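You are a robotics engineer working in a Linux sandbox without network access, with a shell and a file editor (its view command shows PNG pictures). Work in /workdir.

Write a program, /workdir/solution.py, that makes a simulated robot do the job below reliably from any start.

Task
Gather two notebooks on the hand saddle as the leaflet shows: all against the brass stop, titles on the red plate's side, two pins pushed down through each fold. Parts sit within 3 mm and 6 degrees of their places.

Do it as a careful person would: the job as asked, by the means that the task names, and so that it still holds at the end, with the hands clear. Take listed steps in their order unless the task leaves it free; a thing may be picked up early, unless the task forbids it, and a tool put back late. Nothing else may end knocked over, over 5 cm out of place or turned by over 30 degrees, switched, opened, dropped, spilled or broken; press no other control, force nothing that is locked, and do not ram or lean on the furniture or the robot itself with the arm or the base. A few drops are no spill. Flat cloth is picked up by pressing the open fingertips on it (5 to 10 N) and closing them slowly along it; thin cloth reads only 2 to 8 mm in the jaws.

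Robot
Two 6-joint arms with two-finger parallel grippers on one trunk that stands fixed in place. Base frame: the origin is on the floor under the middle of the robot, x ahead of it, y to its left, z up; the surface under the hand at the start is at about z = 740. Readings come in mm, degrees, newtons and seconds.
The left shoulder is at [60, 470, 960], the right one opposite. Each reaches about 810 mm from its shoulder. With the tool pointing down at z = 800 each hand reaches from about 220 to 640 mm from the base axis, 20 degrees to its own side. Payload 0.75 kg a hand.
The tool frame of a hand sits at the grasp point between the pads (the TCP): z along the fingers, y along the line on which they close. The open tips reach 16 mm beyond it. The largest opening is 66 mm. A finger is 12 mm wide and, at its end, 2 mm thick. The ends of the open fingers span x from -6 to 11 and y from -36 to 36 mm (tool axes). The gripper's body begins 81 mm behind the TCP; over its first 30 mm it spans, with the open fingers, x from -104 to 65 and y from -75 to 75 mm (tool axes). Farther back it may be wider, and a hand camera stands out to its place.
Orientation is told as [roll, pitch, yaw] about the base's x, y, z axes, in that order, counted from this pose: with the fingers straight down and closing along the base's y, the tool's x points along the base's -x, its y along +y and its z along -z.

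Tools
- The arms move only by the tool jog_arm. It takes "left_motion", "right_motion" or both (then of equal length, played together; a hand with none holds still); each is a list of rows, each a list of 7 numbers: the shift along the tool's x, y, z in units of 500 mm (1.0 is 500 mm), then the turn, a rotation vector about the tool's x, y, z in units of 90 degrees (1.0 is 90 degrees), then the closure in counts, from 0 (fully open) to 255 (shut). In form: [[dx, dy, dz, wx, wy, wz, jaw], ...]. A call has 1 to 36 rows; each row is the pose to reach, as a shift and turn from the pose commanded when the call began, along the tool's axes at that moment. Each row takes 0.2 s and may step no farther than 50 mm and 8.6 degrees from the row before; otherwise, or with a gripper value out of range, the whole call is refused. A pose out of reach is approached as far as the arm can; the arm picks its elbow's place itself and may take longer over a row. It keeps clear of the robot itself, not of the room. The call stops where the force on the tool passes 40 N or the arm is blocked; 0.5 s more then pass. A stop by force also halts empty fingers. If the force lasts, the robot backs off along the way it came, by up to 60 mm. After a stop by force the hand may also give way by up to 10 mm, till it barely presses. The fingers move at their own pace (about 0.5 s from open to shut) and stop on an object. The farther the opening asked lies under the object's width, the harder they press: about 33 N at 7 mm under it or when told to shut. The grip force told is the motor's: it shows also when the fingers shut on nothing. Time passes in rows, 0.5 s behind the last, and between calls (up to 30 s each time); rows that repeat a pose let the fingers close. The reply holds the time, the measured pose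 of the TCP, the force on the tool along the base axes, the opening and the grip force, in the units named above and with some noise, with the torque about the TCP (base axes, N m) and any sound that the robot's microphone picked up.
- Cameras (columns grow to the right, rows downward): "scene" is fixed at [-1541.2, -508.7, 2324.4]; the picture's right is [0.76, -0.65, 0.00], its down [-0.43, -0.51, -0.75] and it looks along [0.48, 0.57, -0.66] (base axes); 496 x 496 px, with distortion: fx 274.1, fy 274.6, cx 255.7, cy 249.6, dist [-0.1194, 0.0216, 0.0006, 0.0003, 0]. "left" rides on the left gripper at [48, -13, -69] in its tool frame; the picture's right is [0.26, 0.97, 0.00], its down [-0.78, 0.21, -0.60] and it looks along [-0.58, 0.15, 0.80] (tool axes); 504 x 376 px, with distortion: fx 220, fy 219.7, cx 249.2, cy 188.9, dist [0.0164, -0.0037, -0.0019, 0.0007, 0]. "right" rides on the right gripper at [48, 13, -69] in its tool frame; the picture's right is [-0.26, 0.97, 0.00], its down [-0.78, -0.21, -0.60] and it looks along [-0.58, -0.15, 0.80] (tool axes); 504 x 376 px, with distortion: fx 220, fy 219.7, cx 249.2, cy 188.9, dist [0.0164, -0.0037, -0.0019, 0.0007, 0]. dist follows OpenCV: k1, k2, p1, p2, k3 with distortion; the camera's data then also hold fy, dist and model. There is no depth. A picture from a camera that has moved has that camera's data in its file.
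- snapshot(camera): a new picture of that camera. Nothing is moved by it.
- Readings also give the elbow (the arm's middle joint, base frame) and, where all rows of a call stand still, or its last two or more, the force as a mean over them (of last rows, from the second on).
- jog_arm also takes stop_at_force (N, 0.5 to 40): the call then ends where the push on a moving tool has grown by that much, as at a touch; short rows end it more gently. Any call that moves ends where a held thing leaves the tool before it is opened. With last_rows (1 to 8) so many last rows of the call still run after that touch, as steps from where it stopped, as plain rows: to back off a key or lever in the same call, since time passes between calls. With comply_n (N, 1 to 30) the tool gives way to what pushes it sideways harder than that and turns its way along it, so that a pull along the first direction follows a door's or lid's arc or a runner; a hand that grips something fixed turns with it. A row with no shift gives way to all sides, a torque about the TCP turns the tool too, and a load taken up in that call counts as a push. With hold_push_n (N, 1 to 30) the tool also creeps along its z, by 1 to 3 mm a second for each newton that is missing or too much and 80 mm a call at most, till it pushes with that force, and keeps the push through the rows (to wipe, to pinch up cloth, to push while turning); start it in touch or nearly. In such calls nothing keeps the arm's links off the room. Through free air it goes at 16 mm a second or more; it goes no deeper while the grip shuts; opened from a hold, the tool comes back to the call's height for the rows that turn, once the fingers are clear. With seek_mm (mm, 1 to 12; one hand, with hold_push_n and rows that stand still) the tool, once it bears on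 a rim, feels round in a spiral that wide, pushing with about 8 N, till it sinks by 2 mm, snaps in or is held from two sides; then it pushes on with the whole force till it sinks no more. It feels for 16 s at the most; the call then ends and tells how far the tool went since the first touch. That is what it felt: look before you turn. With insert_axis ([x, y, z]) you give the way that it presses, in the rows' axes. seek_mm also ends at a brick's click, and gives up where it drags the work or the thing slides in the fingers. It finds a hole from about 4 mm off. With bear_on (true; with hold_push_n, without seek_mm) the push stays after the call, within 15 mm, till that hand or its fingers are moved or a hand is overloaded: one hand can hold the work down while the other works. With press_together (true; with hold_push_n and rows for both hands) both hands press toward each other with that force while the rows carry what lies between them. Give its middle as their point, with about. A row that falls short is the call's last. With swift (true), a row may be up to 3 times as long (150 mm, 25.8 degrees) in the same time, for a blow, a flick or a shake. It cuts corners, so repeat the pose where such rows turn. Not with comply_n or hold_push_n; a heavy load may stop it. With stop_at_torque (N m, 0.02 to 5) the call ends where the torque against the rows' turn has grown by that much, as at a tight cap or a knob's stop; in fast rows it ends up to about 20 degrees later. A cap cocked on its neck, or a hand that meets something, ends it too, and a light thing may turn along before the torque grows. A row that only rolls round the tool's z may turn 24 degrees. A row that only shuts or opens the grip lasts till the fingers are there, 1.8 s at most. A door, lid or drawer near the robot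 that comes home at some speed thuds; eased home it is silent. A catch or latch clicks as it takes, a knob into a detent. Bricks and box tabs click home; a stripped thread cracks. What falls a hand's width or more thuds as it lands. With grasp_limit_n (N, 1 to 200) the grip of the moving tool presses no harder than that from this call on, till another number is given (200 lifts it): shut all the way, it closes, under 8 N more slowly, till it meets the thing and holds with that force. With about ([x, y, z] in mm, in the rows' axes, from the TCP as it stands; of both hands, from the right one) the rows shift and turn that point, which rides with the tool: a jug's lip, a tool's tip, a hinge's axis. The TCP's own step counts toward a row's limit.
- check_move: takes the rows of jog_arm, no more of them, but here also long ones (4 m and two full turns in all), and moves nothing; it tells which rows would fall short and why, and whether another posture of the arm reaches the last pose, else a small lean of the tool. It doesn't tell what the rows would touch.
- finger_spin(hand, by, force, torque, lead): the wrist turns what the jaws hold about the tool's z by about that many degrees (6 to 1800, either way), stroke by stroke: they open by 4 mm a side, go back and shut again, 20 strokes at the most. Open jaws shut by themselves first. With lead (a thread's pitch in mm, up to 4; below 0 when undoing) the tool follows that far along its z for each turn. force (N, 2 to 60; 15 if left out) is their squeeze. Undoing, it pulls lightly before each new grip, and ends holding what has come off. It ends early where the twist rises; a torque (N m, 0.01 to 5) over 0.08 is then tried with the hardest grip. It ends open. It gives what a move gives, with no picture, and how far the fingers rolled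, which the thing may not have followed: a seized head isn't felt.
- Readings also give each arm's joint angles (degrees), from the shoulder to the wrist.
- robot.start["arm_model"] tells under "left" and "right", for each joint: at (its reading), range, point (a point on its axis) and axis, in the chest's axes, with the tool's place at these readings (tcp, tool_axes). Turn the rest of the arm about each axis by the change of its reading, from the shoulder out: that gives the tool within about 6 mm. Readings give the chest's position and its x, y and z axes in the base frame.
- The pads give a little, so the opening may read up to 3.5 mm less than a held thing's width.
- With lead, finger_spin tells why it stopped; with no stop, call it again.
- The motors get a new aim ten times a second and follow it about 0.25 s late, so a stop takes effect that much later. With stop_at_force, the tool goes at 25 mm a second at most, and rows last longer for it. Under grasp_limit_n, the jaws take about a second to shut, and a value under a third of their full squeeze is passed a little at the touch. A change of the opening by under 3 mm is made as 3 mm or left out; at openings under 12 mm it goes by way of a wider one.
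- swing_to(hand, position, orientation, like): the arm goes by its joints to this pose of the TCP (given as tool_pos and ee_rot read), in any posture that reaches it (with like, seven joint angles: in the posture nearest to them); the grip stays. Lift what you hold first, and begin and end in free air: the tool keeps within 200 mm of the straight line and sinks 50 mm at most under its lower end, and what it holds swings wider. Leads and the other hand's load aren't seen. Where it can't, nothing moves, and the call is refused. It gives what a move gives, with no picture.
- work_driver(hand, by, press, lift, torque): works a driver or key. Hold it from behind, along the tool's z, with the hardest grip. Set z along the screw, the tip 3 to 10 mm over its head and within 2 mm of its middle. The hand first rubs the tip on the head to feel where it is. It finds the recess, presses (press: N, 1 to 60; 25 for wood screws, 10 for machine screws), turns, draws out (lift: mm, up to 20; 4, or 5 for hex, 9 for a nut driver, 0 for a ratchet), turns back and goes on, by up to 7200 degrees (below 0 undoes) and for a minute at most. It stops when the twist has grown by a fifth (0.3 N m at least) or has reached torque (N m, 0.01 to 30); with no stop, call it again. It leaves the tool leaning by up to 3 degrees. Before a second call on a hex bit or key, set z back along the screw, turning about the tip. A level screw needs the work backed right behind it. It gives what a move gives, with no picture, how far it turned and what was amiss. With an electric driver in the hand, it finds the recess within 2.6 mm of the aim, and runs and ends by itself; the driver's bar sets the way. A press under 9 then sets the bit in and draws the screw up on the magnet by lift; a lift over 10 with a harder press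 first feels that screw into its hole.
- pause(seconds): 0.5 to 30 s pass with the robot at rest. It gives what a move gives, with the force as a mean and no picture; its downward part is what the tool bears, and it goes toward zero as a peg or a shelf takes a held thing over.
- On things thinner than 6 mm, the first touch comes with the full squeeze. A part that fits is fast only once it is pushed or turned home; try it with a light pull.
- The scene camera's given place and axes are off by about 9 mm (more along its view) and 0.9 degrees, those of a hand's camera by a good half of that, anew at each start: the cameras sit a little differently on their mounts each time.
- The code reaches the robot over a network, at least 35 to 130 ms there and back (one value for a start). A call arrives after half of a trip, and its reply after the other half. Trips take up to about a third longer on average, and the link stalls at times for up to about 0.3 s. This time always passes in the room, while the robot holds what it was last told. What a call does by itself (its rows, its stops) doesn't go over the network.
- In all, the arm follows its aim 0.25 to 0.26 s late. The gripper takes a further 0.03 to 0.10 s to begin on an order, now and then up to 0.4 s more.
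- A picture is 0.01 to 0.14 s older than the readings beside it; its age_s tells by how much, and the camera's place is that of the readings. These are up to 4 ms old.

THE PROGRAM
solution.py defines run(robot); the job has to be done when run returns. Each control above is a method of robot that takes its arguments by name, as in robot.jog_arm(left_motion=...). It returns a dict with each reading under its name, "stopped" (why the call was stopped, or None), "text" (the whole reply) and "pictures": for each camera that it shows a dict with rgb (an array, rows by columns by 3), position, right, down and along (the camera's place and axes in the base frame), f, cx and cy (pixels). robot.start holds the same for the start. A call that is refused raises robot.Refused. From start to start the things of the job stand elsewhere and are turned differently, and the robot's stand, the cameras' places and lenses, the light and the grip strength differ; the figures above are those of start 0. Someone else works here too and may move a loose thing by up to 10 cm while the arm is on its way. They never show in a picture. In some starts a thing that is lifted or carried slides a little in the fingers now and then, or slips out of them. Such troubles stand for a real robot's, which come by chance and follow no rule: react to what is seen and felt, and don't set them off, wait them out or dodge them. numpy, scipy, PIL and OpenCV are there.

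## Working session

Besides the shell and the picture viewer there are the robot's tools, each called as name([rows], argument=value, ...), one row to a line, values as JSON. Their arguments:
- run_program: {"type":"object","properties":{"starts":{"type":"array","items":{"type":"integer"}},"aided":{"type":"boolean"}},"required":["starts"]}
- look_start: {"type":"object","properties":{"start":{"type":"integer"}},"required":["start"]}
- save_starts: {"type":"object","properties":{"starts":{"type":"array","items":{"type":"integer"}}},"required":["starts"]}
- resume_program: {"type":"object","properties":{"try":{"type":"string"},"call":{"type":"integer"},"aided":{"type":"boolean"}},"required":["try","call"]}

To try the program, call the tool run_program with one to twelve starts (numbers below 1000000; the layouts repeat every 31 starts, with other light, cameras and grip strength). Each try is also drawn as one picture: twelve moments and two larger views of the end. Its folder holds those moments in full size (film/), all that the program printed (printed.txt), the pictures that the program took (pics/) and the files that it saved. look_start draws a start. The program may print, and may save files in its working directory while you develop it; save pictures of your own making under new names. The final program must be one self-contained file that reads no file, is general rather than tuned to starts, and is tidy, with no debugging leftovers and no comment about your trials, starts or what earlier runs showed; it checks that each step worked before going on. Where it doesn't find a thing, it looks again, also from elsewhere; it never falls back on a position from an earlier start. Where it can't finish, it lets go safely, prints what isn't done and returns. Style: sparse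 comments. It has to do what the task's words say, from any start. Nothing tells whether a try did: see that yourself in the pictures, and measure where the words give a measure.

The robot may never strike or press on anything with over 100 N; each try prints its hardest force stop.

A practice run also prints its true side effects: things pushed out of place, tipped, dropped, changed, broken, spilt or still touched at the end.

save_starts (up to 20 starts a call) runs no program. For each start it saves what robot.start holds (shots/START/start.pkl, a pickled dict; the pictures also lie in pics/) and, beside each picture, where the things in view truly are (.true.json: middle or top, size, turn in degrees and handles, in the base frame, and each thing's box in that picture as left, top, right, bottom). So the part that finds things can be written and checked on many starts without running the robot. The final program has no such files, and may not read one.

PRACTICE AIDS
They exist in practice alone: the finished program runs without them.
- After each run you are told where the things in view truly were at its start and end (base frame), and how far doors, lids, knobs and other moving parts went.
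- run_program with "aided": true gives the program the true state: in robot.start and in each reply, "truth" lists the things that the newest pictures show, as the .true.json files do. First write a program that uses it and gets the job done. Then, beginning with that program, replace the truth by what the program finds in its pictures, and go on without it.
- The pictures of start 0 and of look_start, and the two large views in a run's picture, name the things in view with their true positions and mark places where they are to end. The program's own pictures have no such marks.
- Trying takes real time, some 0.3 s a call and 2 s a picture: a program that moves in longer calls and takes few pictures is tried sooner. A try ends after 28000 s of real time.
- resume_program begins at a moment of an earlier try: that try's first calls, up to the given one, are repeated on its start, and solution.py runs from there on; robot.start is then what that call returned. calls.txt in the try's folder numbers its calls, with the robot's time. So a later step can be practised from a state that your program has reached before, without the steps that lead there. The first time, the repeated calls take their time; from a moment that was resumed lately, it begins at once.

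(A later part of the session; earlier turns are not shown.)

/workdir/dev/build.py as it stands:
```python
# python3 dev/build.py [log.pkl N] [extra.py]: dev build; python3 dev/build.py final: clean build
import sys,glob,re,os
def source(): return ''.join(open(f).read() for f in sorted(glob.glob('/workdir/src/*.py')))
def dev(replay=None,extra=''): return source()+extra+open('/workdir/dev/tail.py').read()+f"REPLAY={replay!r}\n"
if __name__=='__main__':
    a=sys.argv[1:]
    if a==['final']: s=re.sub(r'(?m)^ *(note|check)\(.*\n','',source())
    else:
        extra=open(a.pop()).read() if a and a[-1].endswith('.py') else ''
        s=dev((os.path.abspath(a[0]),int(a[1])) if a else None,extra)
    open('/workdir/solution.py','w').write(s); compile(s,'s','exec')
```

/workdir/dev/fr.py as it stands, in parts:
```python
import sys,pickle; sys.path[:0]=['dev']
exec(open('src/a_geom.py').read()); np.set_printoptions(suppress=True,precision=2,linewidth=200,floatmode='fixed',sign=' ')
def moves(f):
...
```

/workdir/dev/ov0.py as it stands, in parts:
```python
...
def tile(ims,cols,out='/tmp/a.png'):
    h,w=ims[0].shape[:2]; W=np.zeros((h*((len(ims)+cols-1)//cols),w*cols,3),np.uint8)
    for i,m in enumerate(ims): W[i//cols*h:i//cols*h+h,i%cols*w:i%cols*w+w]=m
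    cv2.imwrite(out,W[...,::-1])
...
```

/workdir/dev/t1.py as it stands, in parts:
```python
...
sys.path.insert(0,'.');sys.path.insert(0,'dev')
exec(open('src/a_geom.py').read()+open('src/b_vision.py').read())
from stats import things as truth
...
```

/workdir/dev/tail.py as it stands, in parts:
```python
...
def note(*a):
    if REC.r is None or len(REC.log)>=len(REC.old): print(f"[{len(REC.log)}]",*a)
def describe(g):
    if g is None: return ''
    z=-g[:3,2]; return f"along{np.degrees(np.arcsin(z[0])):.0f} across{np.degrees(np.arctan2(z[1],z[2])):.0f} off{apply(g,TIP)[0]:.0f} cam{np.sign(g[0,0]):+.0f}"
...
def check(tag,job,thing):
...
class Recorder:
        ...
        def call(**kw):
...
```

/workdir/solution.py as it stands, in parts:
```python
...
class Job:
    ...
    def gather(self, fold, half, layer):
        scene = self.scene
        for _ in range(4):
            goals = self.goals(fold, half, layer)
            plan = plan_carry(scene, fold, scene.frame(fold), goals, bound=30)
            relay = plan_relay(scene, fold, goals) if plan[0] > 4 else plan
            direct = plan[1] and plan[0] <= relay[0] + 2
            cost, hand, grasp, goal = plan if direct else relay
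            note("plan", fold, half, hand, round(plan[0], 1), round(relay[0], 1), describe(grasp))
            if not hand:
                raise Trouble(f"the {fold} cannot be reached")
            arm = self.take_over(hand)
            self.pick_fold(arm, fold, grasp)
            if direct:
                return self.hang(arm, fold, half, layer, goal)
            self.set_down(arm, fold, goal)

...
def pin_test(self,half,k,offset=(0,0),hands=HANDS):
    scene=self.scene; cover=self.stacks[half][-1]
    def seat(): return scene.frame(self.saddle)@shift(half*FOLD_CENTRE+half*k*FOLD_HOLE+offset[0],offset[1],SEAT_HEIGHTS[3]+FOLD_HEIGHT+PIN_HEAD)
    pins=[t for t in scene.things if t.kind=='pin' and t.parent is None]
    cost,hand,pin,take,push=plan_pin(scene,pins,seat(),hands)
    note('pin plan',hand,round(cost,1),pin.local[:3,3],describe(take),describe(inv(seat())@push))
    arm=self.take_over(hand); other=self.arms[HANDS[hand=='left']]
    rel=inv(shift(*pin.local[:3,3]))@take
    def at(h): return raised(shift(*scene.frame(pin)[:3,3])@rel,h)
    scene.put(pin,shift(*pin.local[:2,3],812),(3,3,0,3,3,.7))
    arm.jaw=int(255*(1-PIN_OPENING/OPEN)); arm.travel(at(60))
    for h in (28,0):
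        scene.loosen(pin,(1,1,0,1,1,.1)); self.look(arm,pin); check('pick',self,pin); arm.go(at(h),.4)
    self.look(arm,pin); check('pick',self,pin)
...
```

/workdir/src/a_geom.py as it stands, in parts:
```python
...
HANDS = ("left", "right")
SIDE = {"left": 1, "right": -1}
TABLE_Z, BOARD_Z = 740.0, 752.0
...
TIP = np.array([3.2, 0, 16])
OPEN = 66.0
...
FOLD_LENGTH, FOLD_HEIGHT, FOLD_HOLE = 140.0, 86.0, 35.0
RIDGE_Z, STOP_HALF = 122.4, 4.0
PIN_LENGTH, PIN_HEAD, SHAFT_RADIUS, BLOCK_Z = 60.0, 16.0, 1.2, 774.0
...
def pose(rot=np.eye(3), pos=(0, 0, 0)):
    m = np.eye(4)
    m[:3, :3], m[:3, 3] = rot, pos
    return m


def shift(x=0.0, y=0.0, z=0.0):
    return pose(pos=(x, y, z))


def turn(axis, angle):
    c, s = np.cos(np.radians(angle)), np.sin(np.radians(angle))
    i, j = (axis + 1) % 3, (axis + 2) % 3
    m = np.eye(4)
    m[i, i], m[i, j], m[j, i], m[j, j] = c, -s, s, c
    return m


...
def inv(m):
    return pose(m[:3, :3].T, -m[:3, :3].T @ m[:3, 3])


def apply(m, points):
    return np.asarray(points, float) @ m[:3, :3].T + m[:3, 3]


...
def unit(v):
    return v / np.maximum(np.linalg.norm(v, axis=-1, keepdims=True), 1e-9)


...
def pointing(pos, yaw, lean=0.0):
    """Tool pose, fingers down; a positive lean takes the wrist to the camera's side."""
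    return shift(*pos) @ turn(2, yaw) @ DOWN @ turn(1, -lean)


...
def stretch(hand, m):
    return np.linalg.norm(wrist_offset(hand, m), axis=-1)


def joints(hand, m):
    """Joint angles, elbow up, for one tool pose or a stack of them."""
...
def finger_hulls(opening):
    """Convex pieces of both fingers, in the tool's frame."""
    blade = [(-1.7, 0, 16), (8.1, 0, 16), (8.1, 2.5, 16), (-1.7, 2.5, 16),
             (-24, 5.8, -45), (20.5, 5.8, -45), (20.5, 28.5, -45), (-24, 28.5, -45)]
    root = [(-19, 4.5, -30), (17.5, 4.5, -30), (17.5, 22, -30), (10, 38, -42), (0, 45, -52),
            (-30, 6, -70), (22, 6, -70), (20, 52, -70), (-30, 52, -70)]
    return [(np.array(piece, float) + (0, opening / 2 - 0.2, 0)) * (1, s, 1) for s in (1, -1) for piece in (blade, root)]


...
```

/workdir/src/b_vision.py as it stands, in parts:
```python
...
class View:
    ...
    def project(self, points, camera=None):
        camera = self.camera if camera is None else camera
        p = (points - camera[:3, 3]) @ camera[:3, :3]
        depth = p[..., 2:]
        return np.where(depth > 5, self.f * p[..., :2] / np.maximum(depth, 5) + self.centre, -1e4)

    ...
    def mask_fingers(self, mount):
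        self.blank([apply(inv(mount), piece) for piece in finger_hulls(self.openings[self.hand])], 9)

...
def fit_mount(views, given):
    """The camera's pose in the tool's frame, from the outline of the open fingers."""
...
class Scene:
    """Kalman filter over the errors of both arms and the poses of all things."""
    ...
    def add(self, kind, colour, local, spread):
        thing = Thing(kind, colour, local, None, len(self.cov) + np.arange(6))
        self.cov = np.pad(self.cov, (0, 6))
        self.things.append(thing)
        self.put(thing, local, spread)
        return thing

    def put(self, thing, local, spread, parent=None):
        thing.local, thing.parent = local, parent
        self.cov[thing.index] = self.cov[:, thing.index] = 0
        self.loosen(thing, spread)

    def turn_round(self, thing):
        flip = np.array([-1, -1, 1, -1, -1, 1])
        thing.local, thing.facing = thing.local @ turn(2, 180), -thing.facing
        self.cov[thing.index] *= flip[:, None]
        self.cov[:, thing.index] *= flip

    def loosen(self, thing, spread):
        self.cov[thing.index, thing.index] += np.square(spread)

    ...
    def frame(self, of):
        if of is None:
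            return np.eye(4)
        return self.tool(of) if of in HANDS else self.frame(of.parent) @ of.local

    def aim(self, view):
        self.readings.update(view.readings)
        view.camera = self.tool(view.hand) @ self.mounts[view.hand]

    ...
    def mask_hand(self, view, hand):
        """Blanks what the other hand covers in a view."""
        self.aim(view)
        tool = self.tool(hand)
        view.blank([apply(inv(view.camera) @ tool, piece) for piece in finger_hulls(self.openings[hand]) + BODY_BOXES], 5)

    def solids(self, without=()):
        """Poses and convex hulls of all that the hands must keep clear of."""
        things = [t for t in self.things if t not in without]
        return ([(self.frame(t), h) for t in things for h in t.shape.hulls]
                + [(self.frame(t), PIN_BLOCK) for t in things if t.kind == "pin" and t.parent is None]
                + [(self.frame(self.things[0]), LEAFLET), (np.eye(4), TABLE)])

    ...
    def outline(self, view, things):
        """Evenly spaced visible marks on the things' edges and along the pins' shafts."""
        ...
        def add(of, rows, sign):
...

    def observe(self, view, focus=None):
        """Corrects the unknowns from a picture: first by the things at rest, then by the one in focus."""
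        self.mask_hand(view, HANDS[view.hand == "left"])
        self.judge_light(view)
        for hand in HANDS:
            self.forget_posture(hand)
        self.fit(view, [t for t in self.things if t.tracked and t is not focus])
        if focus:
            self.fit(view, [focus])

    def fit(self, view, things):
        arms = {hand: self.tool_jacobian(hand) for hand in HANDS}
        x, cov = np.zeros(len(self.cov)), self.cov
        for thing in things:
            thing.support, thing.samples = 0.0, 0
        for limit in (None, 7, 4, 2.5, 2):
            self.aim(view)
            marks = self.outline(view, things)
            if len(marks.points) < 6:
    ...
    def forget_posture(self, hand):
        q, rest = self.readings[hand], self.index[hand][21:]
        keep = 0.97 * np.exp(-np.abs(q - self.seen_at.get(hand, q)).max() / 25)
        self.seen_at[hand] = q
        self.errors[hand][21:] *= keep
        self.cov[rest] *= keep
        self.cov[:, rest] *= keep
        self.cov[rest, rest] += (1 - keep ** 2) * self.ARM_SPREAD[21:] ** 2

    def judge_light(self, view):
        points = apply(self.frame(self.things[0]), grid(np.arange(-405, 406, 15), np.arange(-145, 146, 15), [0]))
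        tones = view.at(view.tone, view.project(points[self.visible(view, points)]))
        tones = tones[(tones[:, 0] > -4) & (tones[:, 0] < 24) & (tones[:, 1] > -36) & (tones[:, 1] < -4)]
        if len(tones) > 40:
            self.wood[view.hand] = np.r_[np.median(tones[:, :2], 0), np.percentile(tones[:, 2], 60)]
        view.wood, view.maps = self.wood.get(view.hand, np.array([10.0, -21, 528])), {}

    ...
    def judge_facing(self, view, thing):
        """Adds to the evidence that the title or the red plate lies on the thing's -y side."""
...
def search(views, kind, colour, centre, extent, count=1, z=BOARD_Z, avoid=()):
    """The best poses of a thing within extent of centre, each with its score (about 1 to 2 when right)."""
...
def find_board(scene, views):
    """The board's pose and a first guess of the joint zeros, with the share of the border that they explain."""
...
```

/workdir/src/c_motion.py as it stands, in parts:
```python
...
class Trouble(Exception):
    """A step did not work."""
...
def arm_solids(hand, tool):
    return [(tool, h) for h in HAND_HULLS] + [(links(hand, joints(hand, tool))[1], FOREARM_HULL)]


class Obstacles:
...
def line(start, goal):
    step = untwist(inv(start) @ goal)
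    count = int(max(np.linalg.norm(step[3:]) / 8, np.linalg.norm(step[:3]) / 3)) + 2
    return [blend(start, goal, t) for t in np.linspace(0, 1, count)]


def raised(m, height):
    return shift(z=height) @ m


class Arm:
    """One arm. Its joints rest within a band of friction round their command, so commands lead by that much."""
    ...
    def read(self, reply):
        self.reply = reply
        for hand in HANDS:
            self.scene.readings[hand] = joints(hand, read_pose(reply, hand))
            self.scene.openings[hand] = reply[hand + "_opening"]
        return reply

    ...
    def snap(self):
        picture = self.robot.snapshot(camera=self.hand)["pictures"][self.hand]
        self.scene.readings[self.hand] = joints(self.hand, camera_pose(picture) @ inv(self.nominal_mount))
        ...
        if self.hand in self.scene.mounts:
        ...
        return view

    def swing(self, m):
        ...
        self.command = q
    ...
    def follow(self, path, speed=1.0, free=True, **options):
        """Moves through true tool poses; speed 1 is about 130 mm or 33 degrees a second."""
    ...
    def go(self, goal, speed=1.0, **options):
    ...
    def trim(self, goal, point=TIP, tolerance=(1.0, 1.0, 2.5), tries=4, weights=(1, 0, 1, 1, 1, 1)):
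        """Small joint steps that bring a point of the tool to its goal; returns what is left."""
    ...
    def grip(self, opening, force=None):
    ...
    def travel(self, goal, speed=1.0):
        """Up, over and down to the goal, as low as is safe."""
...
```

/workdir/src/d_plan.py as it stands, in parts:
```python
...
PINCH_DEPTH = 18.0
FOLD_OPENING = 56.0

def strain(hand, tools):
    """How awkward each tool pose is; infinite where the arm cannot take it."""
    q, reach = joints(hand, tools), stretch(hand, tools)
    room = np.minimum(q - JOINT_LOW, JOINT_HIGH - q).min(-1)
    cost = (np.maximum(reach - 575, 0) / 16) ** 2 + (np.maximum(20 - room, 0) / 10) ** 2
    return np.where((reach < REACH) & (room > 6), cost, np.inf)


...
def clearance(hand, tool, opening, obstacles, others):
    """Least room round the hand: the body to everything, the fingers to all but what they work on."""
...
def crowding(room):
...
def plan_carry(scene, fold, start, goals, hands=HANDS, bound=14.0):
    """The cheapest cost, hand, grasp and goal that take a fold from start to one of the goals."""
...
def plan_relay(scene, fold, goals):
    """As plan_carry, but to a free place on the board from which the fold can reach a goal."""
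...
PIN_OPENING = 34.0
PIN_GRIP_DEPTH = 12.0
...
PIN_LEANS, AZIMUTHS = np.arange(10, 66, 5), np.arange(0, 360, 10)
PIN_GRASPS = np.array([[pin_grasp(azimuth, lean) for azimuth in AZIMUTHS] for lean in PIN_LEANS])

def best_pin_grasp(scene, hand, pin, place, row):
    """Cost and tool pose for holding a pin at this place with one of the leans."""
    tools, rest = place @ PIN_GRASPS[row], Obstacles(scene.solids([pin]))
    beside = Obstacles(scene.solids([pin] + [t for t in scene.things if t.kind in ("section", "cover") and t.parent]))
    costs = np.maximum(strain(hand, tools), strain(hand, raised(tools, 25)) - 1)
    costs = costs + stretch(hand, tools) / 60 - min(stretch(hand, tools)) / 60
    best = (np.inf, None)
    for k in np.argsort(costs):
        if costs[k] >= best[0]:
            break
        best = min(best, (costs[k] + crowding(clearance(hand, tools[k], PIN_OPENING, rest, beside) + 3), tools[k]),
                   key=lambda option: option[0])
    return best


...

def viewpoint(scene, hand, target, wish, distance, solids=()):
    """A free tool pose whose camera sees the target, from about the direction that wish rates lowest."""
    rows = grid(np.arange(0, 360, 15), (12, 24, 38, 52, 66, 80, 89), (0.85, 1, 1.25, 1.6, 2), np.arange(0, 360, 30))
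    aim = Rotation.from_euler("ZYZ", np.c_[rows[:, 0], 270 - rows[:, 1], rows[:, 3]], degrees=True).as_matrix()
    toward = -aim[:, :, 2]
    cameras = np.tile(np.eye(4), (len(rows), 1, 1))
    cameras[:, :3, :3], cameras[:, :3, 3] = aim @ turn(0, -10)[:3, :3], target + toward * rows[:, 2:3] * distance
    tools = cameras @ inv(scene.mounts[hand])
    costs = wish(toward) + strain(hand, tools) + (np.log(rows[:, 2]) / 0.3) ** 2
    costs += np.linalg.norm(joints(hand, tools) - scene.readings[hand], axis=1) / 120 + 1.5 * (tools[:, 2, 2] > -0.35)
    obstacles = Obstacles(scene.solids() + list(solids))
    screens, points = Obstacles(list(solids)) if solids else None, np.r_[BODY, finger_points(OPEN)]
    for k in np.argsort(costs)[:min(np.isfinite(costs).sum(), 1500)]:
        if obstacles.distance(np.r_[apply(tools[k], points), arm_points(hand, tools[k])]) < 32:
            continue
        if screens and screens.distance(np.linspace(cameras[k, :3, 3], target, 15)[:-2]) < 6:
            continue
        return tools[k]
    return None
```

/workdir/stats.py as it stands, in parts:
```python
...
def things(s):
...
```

View /tmp/a.png

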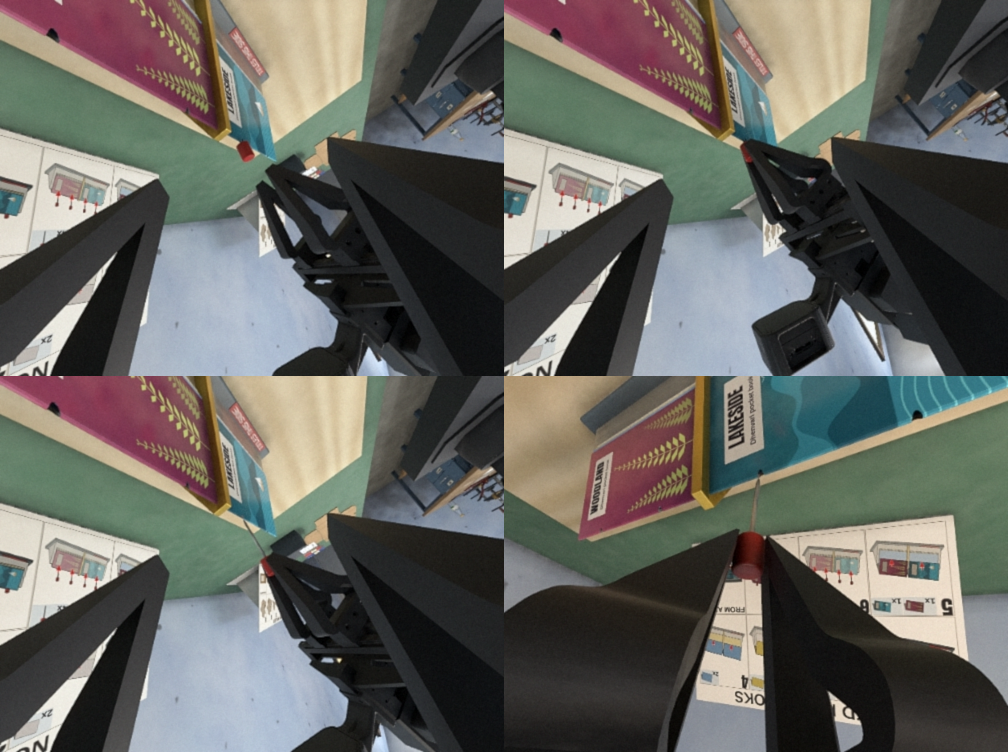

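View /workdir/runs/015_start0/film.png

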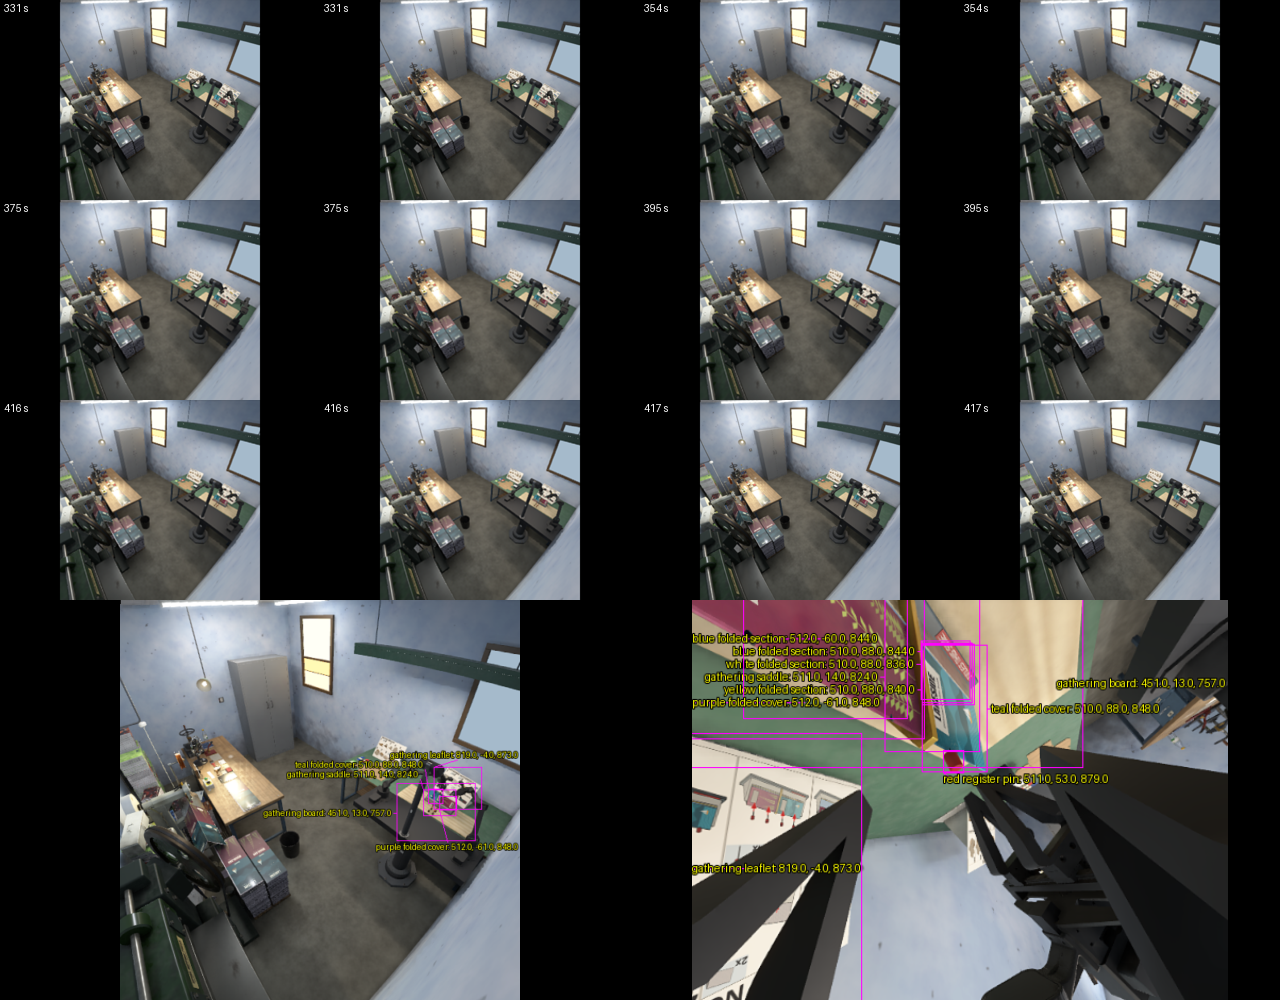

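```bash
cd /workdir; python3 - <<'E'
import re
p='src/b_vision.py'; s=open(p).read()
old=s[s.index("    def observe(self, view, focus=None):"):s.index("    def fit(self, view, things):")]
new='''    def observe(self, view, without=()):
        """Corrects the unknowns by the things at rest in a picture."""
        self.mask_hand(view, HANDS[view.hand == "left"])
        self.judge_light(view)
        for hand in HANDS:
            self.forget_posture(hand)
        self.fit(view, [t for t in self.things if t.tracked and t.parent not in HANDS and t not in without])

    def track(self, view, thing, spread, scales=(1, 3)):
        """Fits one thing that may have shifted by about spread, or by a multiple of it."""
        before, results = self.state(), []
        for scale in scales:
            self.restore(before)
            self.loosen(thing, scale * np.array(spread))
            self.fit(view, [thing])
            results.append((thing.support - 0.04 * scale, self.state()))
            if thing.support > 0.85:
                break
        self.restore(max(results, key=lambda result: result[0])[1])
        self.aim(view)

    def state(self):
        return dict(self.errors), self.cov.copy(), [dict(vars(thing)) for thing in self.things]

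    def restore(self, state):
        self.errors, self.cov = dict(state[0]), state[1].copy()
        for thing, values in zip(self.things, state[2]):
            vars(thing).update(values)

'''
s=s.replace(old,new)
s=s.replace("        self.errors[hand][21:] *= keep\n","        self.errors[hand] = self.errors[hand] * np.r_[np.ones(21), np.full(6, keep)]\n")
open(p,'w').write(s)

p='src/a_geom.py'; s=open(p).read()
s=s.replace("(-30, 6, -70), (22, 6, -70), (20, 52, -70), (-30, 52, -70)]","(-30, 6, -70), (22, 6, -70), (20, 52, -70), (-30, 52, -70)]")
open(p,'w').write(s)

p='src/d_plan.py'; s=open(p).read()
old=s[s.index("def best_pin_grasp("):s.index("def viewpoint(")]
new='''def best_pin_grasp(scene, hand, pin, place, row, rise, margin):
    """Cost and tool pose for holding a pin at this place, and up to rise above it, with one of the leans."""
    tools, rest = place @ PIN_GRASPS[row], Obstacles(scene.solids([pin]))
    beside = Obstacles(scene.solids([pin] + [t for t in scene.things if t.kind in ("section", "cover") and t.parent]))
    costs = np.maximum(strain(hand, tools, margin), strain(hand, raised(tools, rise), margin))
    costs = costs + stretch(hand, tools) / 60 - min(stretch(hand, tools)) / 60
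    best = (np.inf, None)
    for k in np.argsort(costs):
        if costs[k] >= best[0]:
            break
        best = min(best, (costs[k] + crowding(clearance(hand, tools[k], PIN_OPENING, rest, beside) + 3), tools[k]),
                   key=lambda option: option[0])
    return best


def plan_pin(scene, pins, seat, hands=HANDS):
    """The cheapest cost, hand, pin and tool poses for taking it and for pushing it into the seat."""
    best = (np.inf, None, None, None, None)
    for hand in hands:
        for row, lean in enumerate(PIN_LEANS):
            cost, push = best_pin_grasp(scene, hand, None, seat, row, 50, 12)
            cost += ((lean - 20) / 20) ** 2
            for pin in pins if cost < best[0] else ():
                more, take = best_pin_grasp(scene, hand, pin, shift(*scene.frame(pin)[:3, 3]), row, 25, 0)
                if cost + more < best[0]:
                    best = (cost + more, hand, pin, take, push)
    return best


'''
s=s.replace(old,new)
s=s.replace('''def strain(hand, tools):
    """How awkward each tool pose is; infinite where the arm cannot take it."""
    q, reach = joints(hand, tools), stretch(hand, tools)
''','''def strain(hand, tools, margin=0):
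    """How awkward each tool pose is; infinite where the arm cannot take it."""
    q, reach = joints(hand, tools), stretch(hand, tools) + margin
''')
open(p,'w').write(s)
E
cat > src/e_job.py <<'E'

# ---------------------------------------------------------------- the job

LAYERS = (("section", "white", "white"), ("section", "yellow", "yellow"), ("section", "blue", "blue"),
          ("cover", "teal", "purple"))
SEAT_HEIGHTS = (41.0, 45.0, 49.0, 53.0)
FOLD_CENTRE = STOP_HALF + FOLD_LENGTH / 2
HOLE_Z, PIN_SEAT_Z = SEAT_HEIGHTS[-1] + FOLD_HEIGHT, 157.0
FOLD_GRIP = 10
LOOSE = {"saddle": (0.05, 0.05, 2, 4, 4, 0.1), "pin": (2, 2, 0, 3, 3, 1), "section": (3, 2, 2, 3, 3, 2),
         "cover": (3, 2, 2, 3, 3, 2)}
FOLD_SLIDE, PIN_SLIDE = (0.2, 1, 0.2, 1.5, 0.1, 1), (1, 1, 0, 0.3, 0.3, 0.3)


def outlooks(hand):
    g = SIDE[hand]
    return [pointing((330, 300 * g, 1090), 5 * g, -10), pointing((480, 330 * g, 1080), 5 * g, -15),
            pointing((400, 330 * g, 1080), -70 * g, -10), pointing((370, 90 * g, 1050), -10 * g)]


def parking(hand):
    return pointing((300, 430 * SIDE[hand], 1080), 0)


class Job:
    def __init__(self, robot):
        self.robot, self.scene = robot, Scene()
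        self.arms = {hand: Arm(robot, self.scene, hand) for hand in HANDS}
        self.board = self.saddle = None
        self.stacks = {-1: [], 1: []}

    def look(self, arm, thing=None, spread=None):
        view = arm.snap()
        self.scene.observe(view, [thing])
        if thing:
            self.scene.track(view, thing, spread)
        return view

    def park(self, arm):
        if np.linalg.norm(arm.tool[:3, 3] - parking(arm.hand)[:3, 3]) > 60:
            arm.travel(parking(arm.hand), 1.2)

    def take_over(self, hand):
        self.park(self.arms[HANDS[hand == "left"]])
        return self.arms[hand]

    def survey(self):
        scene, views = self.scene, []
        self.arms["right"].swing(parking("right"))
        for arm in self.arms.values():
            own = []
            for m in outlooks(arm.hand):
                arm.swing(m)
                own.append(arm.snap())
            arm.swing(parking(arm.hand))
            scene.mounts[arm.hand], _ = fit_mount(own, arm.nominal_mount)
            for view in own:
                view.mask_fingers(scene.mounts[arm.hand])
            views += own
        now = dict(scene.readings)
        self.board = scene.add("board", "wood", find_board(scene, views)[0], (0.03, 0.03, 3, 10, 10, 0.1))
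        doubt = scene.cov.copy()
        for view in views:
            scene.observe(view)
        for view in views:
            scene.aim(view)
        wanted = [("saddle", "steel", 1), ("section", "white", 2), ("section", "yellow", 2), ("section", "blue", 2),
                  ("cover", "teal", 1), ("cover", "purple", 1), ("pin", "red", 4)]
        for kind, colour, count in wanted:
            z = BOARD_Z + PIN_LENGTH * (kind == "pin")
            for score, m in search(views, kind, colour, self.board.local[:2, 3], (260, 520), count, z):
                scene.add(kind, colour, m, LOOSE[kind]).score = score
        self.saddle = scene.things[1]
        scene.cov[:len(doubt), :len(doubt)] = doubt
        for view in views:
            scene.observe(view)
        for view in views:
            scene.aim(view)
            for thing in scene.things:
                if thing.kind in ("saddle", "cover"):
                    scene.judge_facing(view, thing)
        scene.readings.update(now)
        note("facing", [round(t.facing, 1) for t in scene.things if t.kind in ("saddle", "cover")], [round(t.score, 1) for t in scene.things[1:]])
        for thing in scene.things:
            if thing.facing < 0:
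                scene.turn_round(thing)

    def seat(self, half, layer):
        return shift(half * FOLD_CENTRE, 0, SEAT_HEIGHTS[layer])

    def goals(self, fold, half, layer):
        place = self.scene.frame(self.saddle) @ self.seat(half, layer)
        return [place] if fold.kind == "cover" else [place, place @ turn(2, 180)]

    def pick_fold(self, arm, fold, grasp):
        scene = self.scene
        arm.jaw = int(255 * (1 - FOLD_OPENING / OPEN))
        arm.travel(raised(scene.frame(fold) @ grasp, 70))
        for height in (32, 0):
            self.look(arm, fold, (1, 1, 1, 2, 2, 1))
            check("pick", self, fold)
            arm.go(raised(scene.frame(fold) @ grasp, height), 0.5)
        miss = arm.trim(scene.frame(fold) @ grasp, tolerance=(1.5, 1.5, 2.5), tries=2)
        arm.grip(0, FOLD_GRIP)
        note("grip", arm.opening, miss)
        local = inv(arm.tool) @ scene.frame(fold)
        local[1, 3] -= apply(local, (apply(grasp, TIP)[0], 0, FOLD_HEIGHT - PINCH_DEPTH))[1]
        scene.put(fold, local, (3, 2, 2, 1.5, 1.5, 1.5), arm.hand)
        arm.held = fold
        arm.go(raised(arm.tool, 45), 0.5)
        self.look(arm, fold, FOLD_SLIDE)
        check("held", self, fold)

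    def hang(self, arm, fold, half, layer, goal):
        scene = self.scene
        seat = self.seat(half, layer)
        if (inv(scene.frame(self.saddle)) @ goal)[0, 0] < 0:
            seat = seat @ turn(2, 180)

        def tool(gap, height):
            return scene.frame(self.saddle) @ shift(half * gap, 0, height) @ seat @ inv(fold.local)

        arm.travel(tool(22, 105))
        self.look(arm, fold, FOLD_SLIDE)
        check("over", self, fold)
        arm.follow(line(arm.tool, tool(18, 70)) + line(tool(18, 70), tool(12, 30))[1:], 0.5)
        self.look(arm, fold, FOLD_SLIDE)
        check("near", self, fold)
        arm.go(tool(7, 7), 0.3)
        arm.trim(tool(7, 7), tolerance=(1.5, 1.5, 3), tries=1)
        self.look(arm, fold, FOLD_SLIDE)
        check("low", self, fold)
        arm.go(tool(-3, 5), 0.15, free=False)
        self.look(arm, fold, FOLD_SLIDE)
        check("slid", self, fold)
        arm.go(tool(-2, -1), 0.15, free=False)
        self.look(arm, fold, FOLD_SLIDE)
        check("pushed", self, fold)
        arm.grip(FOLD_OPENING)
        arm.held = None
        scene.put(fold, shift(half * 0.5) @ seat, np.zeros(6), self.saddle)
        for lower in self.stacks[half]:
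            lower.tracked = False
        self.stacks[half].append(fold)
        above = raised(arm.tool, 55)
        arm.follow(line(arm.tool, above) + line(above, pose(pos=-half * 40 * scene.frame(self.saddle)[:3, 0]) @ above)[1:], 0.6)
        self.look(arm, fold, (0.5, 0.5, 0.3, 1.5, 0.3, 1.5))
        check("left", self, fold)

    def set_down(self, arm, fold, place):
        arm.travel(raised(place @ inv(fold.local), 40))
        self.look(arm, fold, FOLD_SLIDE)
        arm.go(raised(place @ inv(fold.local), -2), 0.3, free=False)
        arm.grip(FOLD_OPENING)
        arm.held = None
        self.scene.put(fold, place, np.zeros(6))
        arm.go(raised(arm.tool, 60), 0.6)
        self.look(arm, fold, (1, 1, 3, 4, 4, 1))
        check("set", self, fold)

    def gather(self, fold, half, layer):
        scene = self.scene
        for _ in range(4):
            goals = self.goals(fold, half, layer)
            plan = plan_carry(scene, fold, scene.frame(fold), goals, bound=30)
            relay = plan_relay(scene, fold, goals) if plan[0] > 4 else plan
            direct = plan[1] and plan[0] <= relay[0] + 2
            cost, hand, grasp, goal = plan if direct else relay
            note("plan", fold, half, hand, round(plan[0], 1), round(relay[0], 1), describe(grasp))
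            if not hand:
                raise Trouble(f"the {fold} cannot be reached")
            arm = self.take_over(hand)
            self.pick_fold(arm, fold, grasp)
            if direct:
                return self.hang(arm, fold, half, layer, goal)
            self.set_down(arm, fold, goal)

    def pick_pin(self, arm, pin, take):
        scene = self.scene
        grasp = shift(*-scene.frame(pin)[:3, 3]) @ take

        def tool(height):
            return shift(*scene.frame(pin)[:3, 3]) @ raised(grasp, height)

        scene.put(pin, shift(*pin.local[:2, 3], BOARD_Z + PIN_LENGTH), (3, 3, 0, 3, 3, 0.7))
        arm.jaw = int(255 * (1 - PIN_OPENING / OPEN))
        arm.travel(tool(60))
        for height in (28, 0):
            self.look(arm, pin, (1, 1, 0, 1, 1, 0.1))
            check("pick", self, pin)
            arm.go(tool(height), 0.4)
        self.look(arm, pin, (0.5, 0.5, 0, 0.5, 0.5, 0.1))
        miss = arm.trim(tool(0), tolerance=(0.8, 0.8, 2))
        arm.grip(0, 200)
        note("grip", arm.opening, miss)
        local = inv(arm.tool) @ scene.frame(pin)
        local[1, 3] -= apply(local, (0, 0, -PIN_GRIP_DEPTH))[1]
        scene.put(pin, local, (3, 3, 0, 1, 1, 1), arm.hand)
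        arm.held = pin
        arm.go(raised(arm.tool, 40), 0.2)
        self.look(arm, pin, PIN_SLIDE)
        check("held", self, pin)

    def insert(self, arm, pin, x, push):
        scene, helper = self.scene, self.arms[HANDS[arm.hand == "left"]]

        def hole():
            return apply(scene.frame(self.saddle), (x + AIM[0], AIM[1], HOLE_Z))

        def tool(height):
            held = push @ pin.local
            upright = Rotation.from_rotvec(np.cross(held[:3, 2], (0, 0, 1))).as_matrix() @ held[:3, :3]
            return pose(upright, hole() + (0, 0, PIN_LENGTH + height)) @ inv(pin.local)

        def point():
            return apply(pin.local, (0, 0, -PIN_LENGTH))

        def watch(tag):
            self.look(arm, pin, PIN_SLIDE)
            self.look(helper, pin, np.multiply(PIN_SLIDE, 0.5))
            note(tag, pin.shaft_seen, "tip", apply(inv(scene.frame(self.saddle)) @ arm.tool, point()) - (x, 0, HOLE_Z), "inhand", point())
            check(tag, self, pin)
            return apply(arm.tool, point()) - hole()

        arm.travel(tool(30))
        self.look(arm, pin, PIN_SLIDE)
        own = unit(((push @ scene.mounts[arm.hand])[:3, 3] - hole()) * (1, 1, 0))
        post = viewpoint(scene, helper.hand, hole() + (0, 0, 12), lambda d: (d @ own / 0.3) ** 2 + ((d[:, 2] - 0.35) / 0.25) ** 2,
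                         160, arm_solids(arm.hand, tool(0)) + arm_solids(arm.hand, tool(-42)))
        helper.jaw = 0
        helper.travel(post)
        self.look(helper, pin, PIN_SLIDE)
        arm.go(tool(7), 0.2)
        for _ in range(5):
            off = watch("near")
            if np.linalg.norm(off[:2]) < 0.8 and off[2] < 7:
                break
            arm.trim(tool(np.clip(off[2], 2.5, 4.5)), point(), (0.3, 0.3, 3))
        for height in (-7, -18, -46):
            arm.go(tool(height), 0.1, free=False)
            watch(f"in{height}")
            if TEST and height == -18:
                arm.go(tool(12), 0.2)
                AIM[:] = TEST.pop(0)
                self.park(helper)
                return self.insert(arm, pin, x, push)
        arm.grip(PIN_OPENING)
        arm.held = None
        scene.put(pin, shift(x, 0, PIN_SEAT_Z), np.zeros(6), self.saddle)
        arm.go(raised(arm.tool, 35), 0.4)
        self.look(arm, pin, (1, 1, 0, 0.7, 0.7, 1.5))
        check("done", self, pin)
        arm.go(raised(arm.tool, 30), 0.6)

    def fasten(self, x):
        scene = self.scene
        pins = [t for t in scene.things if t.kind == "pin" and t.parent is None]
        cost, hand, pin, take, push = plan_pin(scene, pins, scene.frame(self.saddle) @ shift(x, 0, PIN_SEAT_Z))
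        note("pin plan", x, hand, round(cost, 1), hand and describe(inv(scene.frame(self.saddle)) @ push))
        if not hand:
            raise Trouble("a hole cannot be reached")
        arm = self.take_over(hand)
        self.pick_pin(arm, pin, take)
        self.insert(arm, pin, x, push)

    def work(self):
        self.survey()
        scene = self.scene
        left_half = 1 if scene.frame(self.saddle)[1, 0] > 0 else -1
        for layer, (kind, *colours) in enumerate(LAYERS):
            for half in (left_half, -left_half)[::1 if layer % 2 else -1]:
                loose = [t for t in scene.things if t.colour == colours[half > 0] and t.parent is None]
                fold = max(loose, key=lambda t: scene.frame(t)[1, 3] * half * left_half)
                self.gather(fold, half, layer)
        for reach in (FOLD_CENTRE - FOLD_HOLE, FOLD_CENTRE + FOLD_HOLE):
            for half in (left_half, -left_half):
                self.fasten(half * reach)
        for arm in self.arms.values():
            self.park(arm)


AIM, TEST = [0, 0], []


def run(robot):
    Job(robot).work()
E
cat > dev/p1.py <<'E'

_f=Job.fasten
def fasten(self,x):
    if x==-39: self.look(self.arms['left']); TEST[:]=[(1.5,0),(0,1.5),(-2.5,0),(0,-2.5),(0,0)]
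    _f(self,x)
    arm=self.arms['left']; sc=self.scene; pin=[t for t in sc.things if t.kind=='pin' and t.parent][0]
    arm.grip(0,200); m=arm.tool.copy(); top=apply(sc.frame(self.saddle),(x,0,PIN_SEAT_Z))
    at=lambda h: pose(m[:3,:3],top+(0,0,h)-m[:3,:3]@TIP)
    arm.go(at(8),.3); arm.trim(at(8))
    for h in (-5,-12,-18,-24,-30):
        ok=arm.go(at(h),.1,free=False); self.look(self.arms['right']); check('press',self,pin); note(arm.force,apply(arm.tool,TIP)-top)
        if not ok: break
    arm.go(at(40),.4); self.look(arm,pin,(1,1,0,.7,.7,1.5)); check('end',self,pin)
    raise EndOfLog
Job.fasten=fasten
E
python3 dev/build.py runs/011_start0/log.pkl 202 dev/p1.py; OMP_NUM_THREADS=1 python3 dev/rp.py runs/011_start0/log.pkl 2>&1 | cut -c1-170 | head -24
```

```text
Traceback (most recent call last):
  File "<string>", line 1581, in run
  File "<string>", line 1501, in run
  File "<string>", line 1482, in work
  File "<string>", line 1279, in survey
  File "/workdir/dev/rp.py", line 9, in observe
    r=ob(sc,v,focus); c=len(G['REC'].log); G['SC']=sc; G['VIEW']=v
  File "<string>", line 613, in observe
TypeError: argument of type 'NoneType' is not iterable
[19] cpu 1
```

```bash
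cd /workdir; cat > dev/rp.py <<'E'
# offline replay: python3 dev/rp.py log.pkl [scale cols call...] -> overlays of the looks that ended at these calls
import sys; sys.path[:0]=['/workdir','/workdir/dev']
import build; from ov0 import tile
def replay(log,n=10**6,want=(),scale=1,crop=None,quiet=False,extra='',dots=True):
    G={}; exec(build.dev((log,n),extra),G); ims={}; np=G['np']; cv2=G['cv2']
    if quiet: G['note']=lambda *a:None
    lk=G['Job'].look
    def look(job,arm,thing=None,*a,**k):
        v=lk(job,arm,thing,*a,**k); sc=job.scene; c=len(G['REC'].log); G['JOB']=job; G['VIEW']=v
        if c in want:
            P=sc.outline(v,[t for t in sc.things if t.tracked or t is thing]).points; px=v.project(P); im=(v.image+(1-v.clear[...,None])*(0,0,40)).clip(0,255).astype(np.uint8)
            if crop:
                a=np.clip(v.project(sc.frame(thing)[:3,3]).astype(int)-crop//2,0,v.size-crop); im=im[a[1]:a[1]+crop,a[0]:a[0]+crop]; px=px-a
            im=cv2.resize(im,None,fx=scale,fy=scale,interpolation=cv2.INTER_CUBIC)
            for a in px if dots else (): cv2.circle(im,tuple(((a+.5)*scale*16-8).astype(int)),10,(255,0,255),-1,cv2.LINE_AA,4)
            im=np.ascontiguousarray(im[::-1,::-1]); cv2.putText(im,str(c),(5,20),0,.6,(255,255,0),2); ims[c]=im
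        return v
    G['Job'].look=look; G['run'](None)
    return G,[ims[c] for c in want if c in ims]
if __name__=='__main__':
    import os
    a=sys.argv; want=[int(x) for x in a[4:]]
    G,ims=replay(a[1],max(want) if want else 10**6,want,float(a[2]) if want else 1,quiet=bool(want),crop=int(os.environ.get('CROP',0)))
    if ims: tile(ims,int(a[3]))
E
sed -i "s/if x==-39: self.look(self.arms\['left'\]);/if x==-39: [self.park(a) for a in self.arms.values()]; self.look(self.arms['left']);/" dev/p1.py
python3 dev/build.py runs/011_start0/log.pkl 202 dev/p1.py; OMP_NUM_THREADS=1 python3 dev/rp.py runs/011_start0/log.pkl 2>&1 | cut -c1-170 | (head -14; tail -5)
```

```text
[19] facing [-5.5, -1.4, -2.4] [1.5, 1.7, 1.6, 1.6, 1.5, 1.7, 1.6, 1.4, 1.3, 1.5, 1.5, 1.5, 1.5]
[19] plan white section 1 right 0.3 0.3 along15 across-0 off0 cam-1
[21] pick white sup1.00/70 S0.67/61 est[370.0  85.3  42.3] rpy[-0.0 -0.1 50.3] true[370.5  83.5  43.0] y50 t0
[23] pick white sup1.00/79 S0.55/49 est[369.9  85.1  42.2] rpy[ 0.1  0.0 50.3] true[370.5  83.5  43.0] y50 t0
[26] grip 16.6 [-0.2 -0.3 -0.4]
[28] held white sup1.00/65 S0.67/18 est[370.1  83.5  86.2] rpy[ 0.1 -0.1 50.5] true[371.5  81.5  87.0] y50 t0 F[ 2.0  0.1 -5.3] o16.6
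[31] over white sup1.00/65 S1.00/22 est[ 97.7   0.7 191.3] rpy[ 0.5 -0.4  0.0] true[ 98.0  -0.7 191.0] y0 t1 F[11.3  8.3  2.2] o16.6
[33] near white sup1.00/65 S0.96/80 est[ 85.8   1.1 114.0] rpy[-0.1  0.2 -0.1] true[ 86.0   0.5 113.0] y0 t0 F[0.5 1.0 2.3] o16.6
[35] low white sup1.00/65 S0.91/80 est[81.9  0.7 90.6] rpy[ 0.1 -0.5  0.1] true[82.0 -0.4 90.0] y0 t1 F[1.5 0.7 2.4] o16.6
[37] slid white sup1.00/66 S0.87/83 est[74.1 -0.6 86.9] rpy[-0.3  0.2 -0.1] true[74.0 -1.3 87.0] y0 t0 F[-10.2  -9.9  -1.2] o16.5
[39] pushed white sup1.00/65 S0.85/89 est[74.3  0.3 83.6] rpy[-0.2  0.4 -0.1] true[74.0 -0.3 84.0] y0 t0 F[-0.7 -2.5  5.2] o16.3
[42] left white sup1.00/66 S0.88/213 est[74.1  0.1 84.2] rpy[-0.1  0.0 -0.0] true[74.0 -0.3 84.0] y0 t0
[42] plan white section -1 left 0.1 0.1 along-10 across-0 off0 cam+1
[45] pick white sup1.00/63 S0.61/64 est[-320.3 -165.3   43.9] rpy[ 0.2  0.0 -0.0] true[-320.9 -163.4   43.0] y0 t0
[196] slid purple sup0.77/65 S0.86/81 est[77.4  0.3 96.7] rpy[-0.0  1.7  0.0] true[ 74.0  -0.3 100.0] y0 t0 F[-10.8  -9.7  -1.3] o16.6
[198] pushed purple sup1.00/34 S0.85/80 est[77.3  0.2 93.1] rpy[0.1 2.1 0.1] true[75.0 -0.3 95.0] y0 t0 F[-8.6 -7.2  4.2] o16.5
[201] left purple sup0.91/68 S0.91/143 est[74.2  0.2 95.7] rpy[-0.1  0.1  0.0] true[75.0 -0.3 96.0] y0 t0
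[201] pin plan -39.0 left 0.1 along-16 across-20 off-39 cam-1
[202] cpu 22
```

resume_program(try="011_start0", call=202, aided=true)

```text
start 0: the program ran to its end; ended at 585 s after 195 calls; force stops 0; side effects: none; picture: runs/016_start0/film.png
truly, at the start (base frame, mm): gathering saddle middle [511.0, 14.0, 824.0], turned -89.0 degrees; white folded section middle [342.0, 332.0, 795.0], turned -89.0 degrees; white folded section middle [601.0, -355.0, 795.0], turned -39.0 degrees; yellow folded section middle [341.0, -108.0, 795.0], turned 42.0 degrees; yellow folded section middle [594.0, 333.0, 795.0], turned 75.0 degrees; blue folded section middle [447.0, 303.0, 795.0], turned -89.0 degrees; blue folded section middle [350.0, -308.0, 795.0], turned -89.0 degrees; teal folded cover middle [344.0, 162.0, 795.0], turned -89.0 degrees; purple folded cover middle [455.0, -277.0, 795.0], turned -89.0 degrees; red register pin middle [324.0, 35.0, 782.0], turned -89.0 degrees; red register pin middle [325.0, -15.0, 782.0], turned -89.0 degrees; red register pin middle [379.0, 36.0, 782.0], turned -89.0 degrees; red register pin middle [380.0, -14.0, 782.0], turned -89.0 degrees; gathering board middle [451.0, 13.0, 757.0], turned -89.0 degrees
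truly, at the end (base frame, mm): gathering saddle middle [511.0, 14.0, 824.0], turned -89.0 degrees; white folded section middle [510.0, 88.0, 836.0], turned 91.0 degrees; white folded section middle [512.0, -60.0, 836.0], turned 91.0 degrees; yellow folded section middle [512.0, -60.0, 840.0], turned -89.0 degrees; yellow folded section middle [510.0, 88.0, 840.0], turned -89.0 degrees; blue folded section middle [510.0, 88.0, 844.0], turned 91.0 degrees; blue folded section middle [512.0, -60.0, 844.0], turned -89.0 degrees; teal folded cover middle [510.0, 88.0, 848.0], turned -89.0 degrees; purple folded cover middle [512.0, -61.0, 848.0], turned -89.0 degrees; red register pin middle [511.0, 52.0, 879.0], turned -65.0 degrees; red register pin middle [380.0, 36.0, 782.0], turned -89.0 degrees; gathering board middle [451.0, 13.0, 757.0], turned -89.0 degrees; gathering leaflet middle [819.0, -4.0, 873.0], turned -98.0 degrees
-0.1 57.5]
[345] near red sup0.88/16 S0.84/69 est[-36.7  -1.8 176.1] rpy[  0.3  -0.0 -70.7] true[-36.0  -2.4 176.0] y20 t1 F[-1.5  2.5  0.5] o11.5
[351] near 10 tip [ 0.5 -2.0  3.9] inhand [26.5 -0.1 57.4]
[351] near red sup0.94/16 S0.86/69 est[-38.1  -1.6 172.9] rpy[  1.0   0.5 -70.4] true[-38.0  -2.3 173.0] y21 t0 F[0.7 0.2 0.5] o11.5
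[354] in-7 10 tip [ 0.5 -1.9 -4.5] inhand [26.2 -0.1 57.3]
[354] in-7 red sup1.00/13 S0.86/70 est[-38.5  -2.1 164.5] rpy[ -0.2  -0.2 -70.5] true[-38.0  -2.3 164.0] y21 t1 F[ 9.6 -8.2 -0.2] o11.5
[357] in-18 7 tip [ -0.8  -1.3 -18.3] inhand [26.4 -0.2 57.2]
[357] in-18 red sup1.00/11 S0.89/70 est[-39.7  -1.3 150.7] rpy[  0.1  -0.1 -70.5] true[-39.0  -1.3 150.0] y21 t1 F[ 1.9 -0.9  2.2] o11.5
[366] near 10 tip [ 0.2 -0.1  6.0] inhand [26.2 -0.1 57.5]
[366] near red sup0.88/17 S0.85/62 est[-38.4   0.1 175.0] rpy[  0.7   0.2 -70.7] true[-38.0  -0.3 175.0] y20 t1 F[-0.1 -0.5  1.8] o11.5
[369] in-7 10 tip [-0.1  0.7 -5.4] inhand [26.0 -0.1 57.4]
[369] in-7 red sup1.00/14 S0.86/63 est[-39.2   0.5 163.6] rpy[ -0.2  -0.3 -70.1] true[-39.0   0.7 164.0] y21 t1 F[ 9.9 -8.2 -0.4] o11.5
[372] in-18 5 tip [  0.6  -0.3 -18.4] inhand [26.2 -0.2 57.1]
[372] in-18 red sup0.91/11 S0.86/63 est[-38.3  -0.1 150.6] rpy[  0.2   0.3 -70.6] true[-38.0  -0.3 151.0] y21 t1 F[-0.4 -0.1  2.2] o11.5
[375] in-46 0 tip [  0.6   0.2 -42.2] inhand [26.5 -0.6 56.8]
[375] in-46 red sup1.00/6 S0.84/63 est[-38.7   0.3 126.8] rpy[ -0.4   0.3 -70.4] true[-39.0   0.7 127.0] y21 t0 F[-0.8  0.3 11.3] o11.5
[378] done red sup1.00/26 S0.83/63 est[-38.4   0.6 126.6] rpy[ 0.3 -0.2 -0.0] true[-39.0   0.7 127.0] y21 t1
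[387] press red sup1.00/26 S0.83/63 est[-38.4   0.6 126.6] rpy[ 0.3 -0.2 -0.0] true[-38.0   0.7 127.0] y21 t3
[387] [-0.7  0.1 12.4] [ 1.0 -2.6  2.9]
[389] press red sup1.00/26 S0.84/63 est[-38.4   0.6 126.6] rpy[ 0.3 -0.2 -0.0] true[-38.0   0.7 127.0] y22 t3
[389] [-0.8  0.6 15.6] [ 2.5 -3.7  2.9]
[391] press red sup1.00/26 S0.86/63 est[-38.4   0.6 126.6] rpy[ 0.3 -0.2 -0.0] true[-38.0   0.7 127.0] y22 t3
[391] [-4.4  4.1 18.8] [ 3.3 -4.5  2.7]
[393] press red sup1.00/26 S0.84/63 est[-38.4   0.6 126.6] rpy[ 0.3 -0.2 -0.0] true[-38.0   0.7 127.0] y23 t4
[393] [-3.5  2.7 22.1] [ 4.3 -5.3  2.7]
[395] press red sup1.00/26 S0.83/63 est[-38.4   0.6 126.6] rpy[ 0.3 -0.2 -0.0] true[-38.0   0.7 127.0] y24 t4
[395] [-6.0  4.5 27.4] [ 5.5 -6.2  2.6]
[397] end red sup1.00/22 S0.91/43 est[-37.9   1.3 127.3] rpy[ 0.8 -0.0  0.0] true[-38.0   0.7 127.0] y24 t3
[397] cpu 38
```

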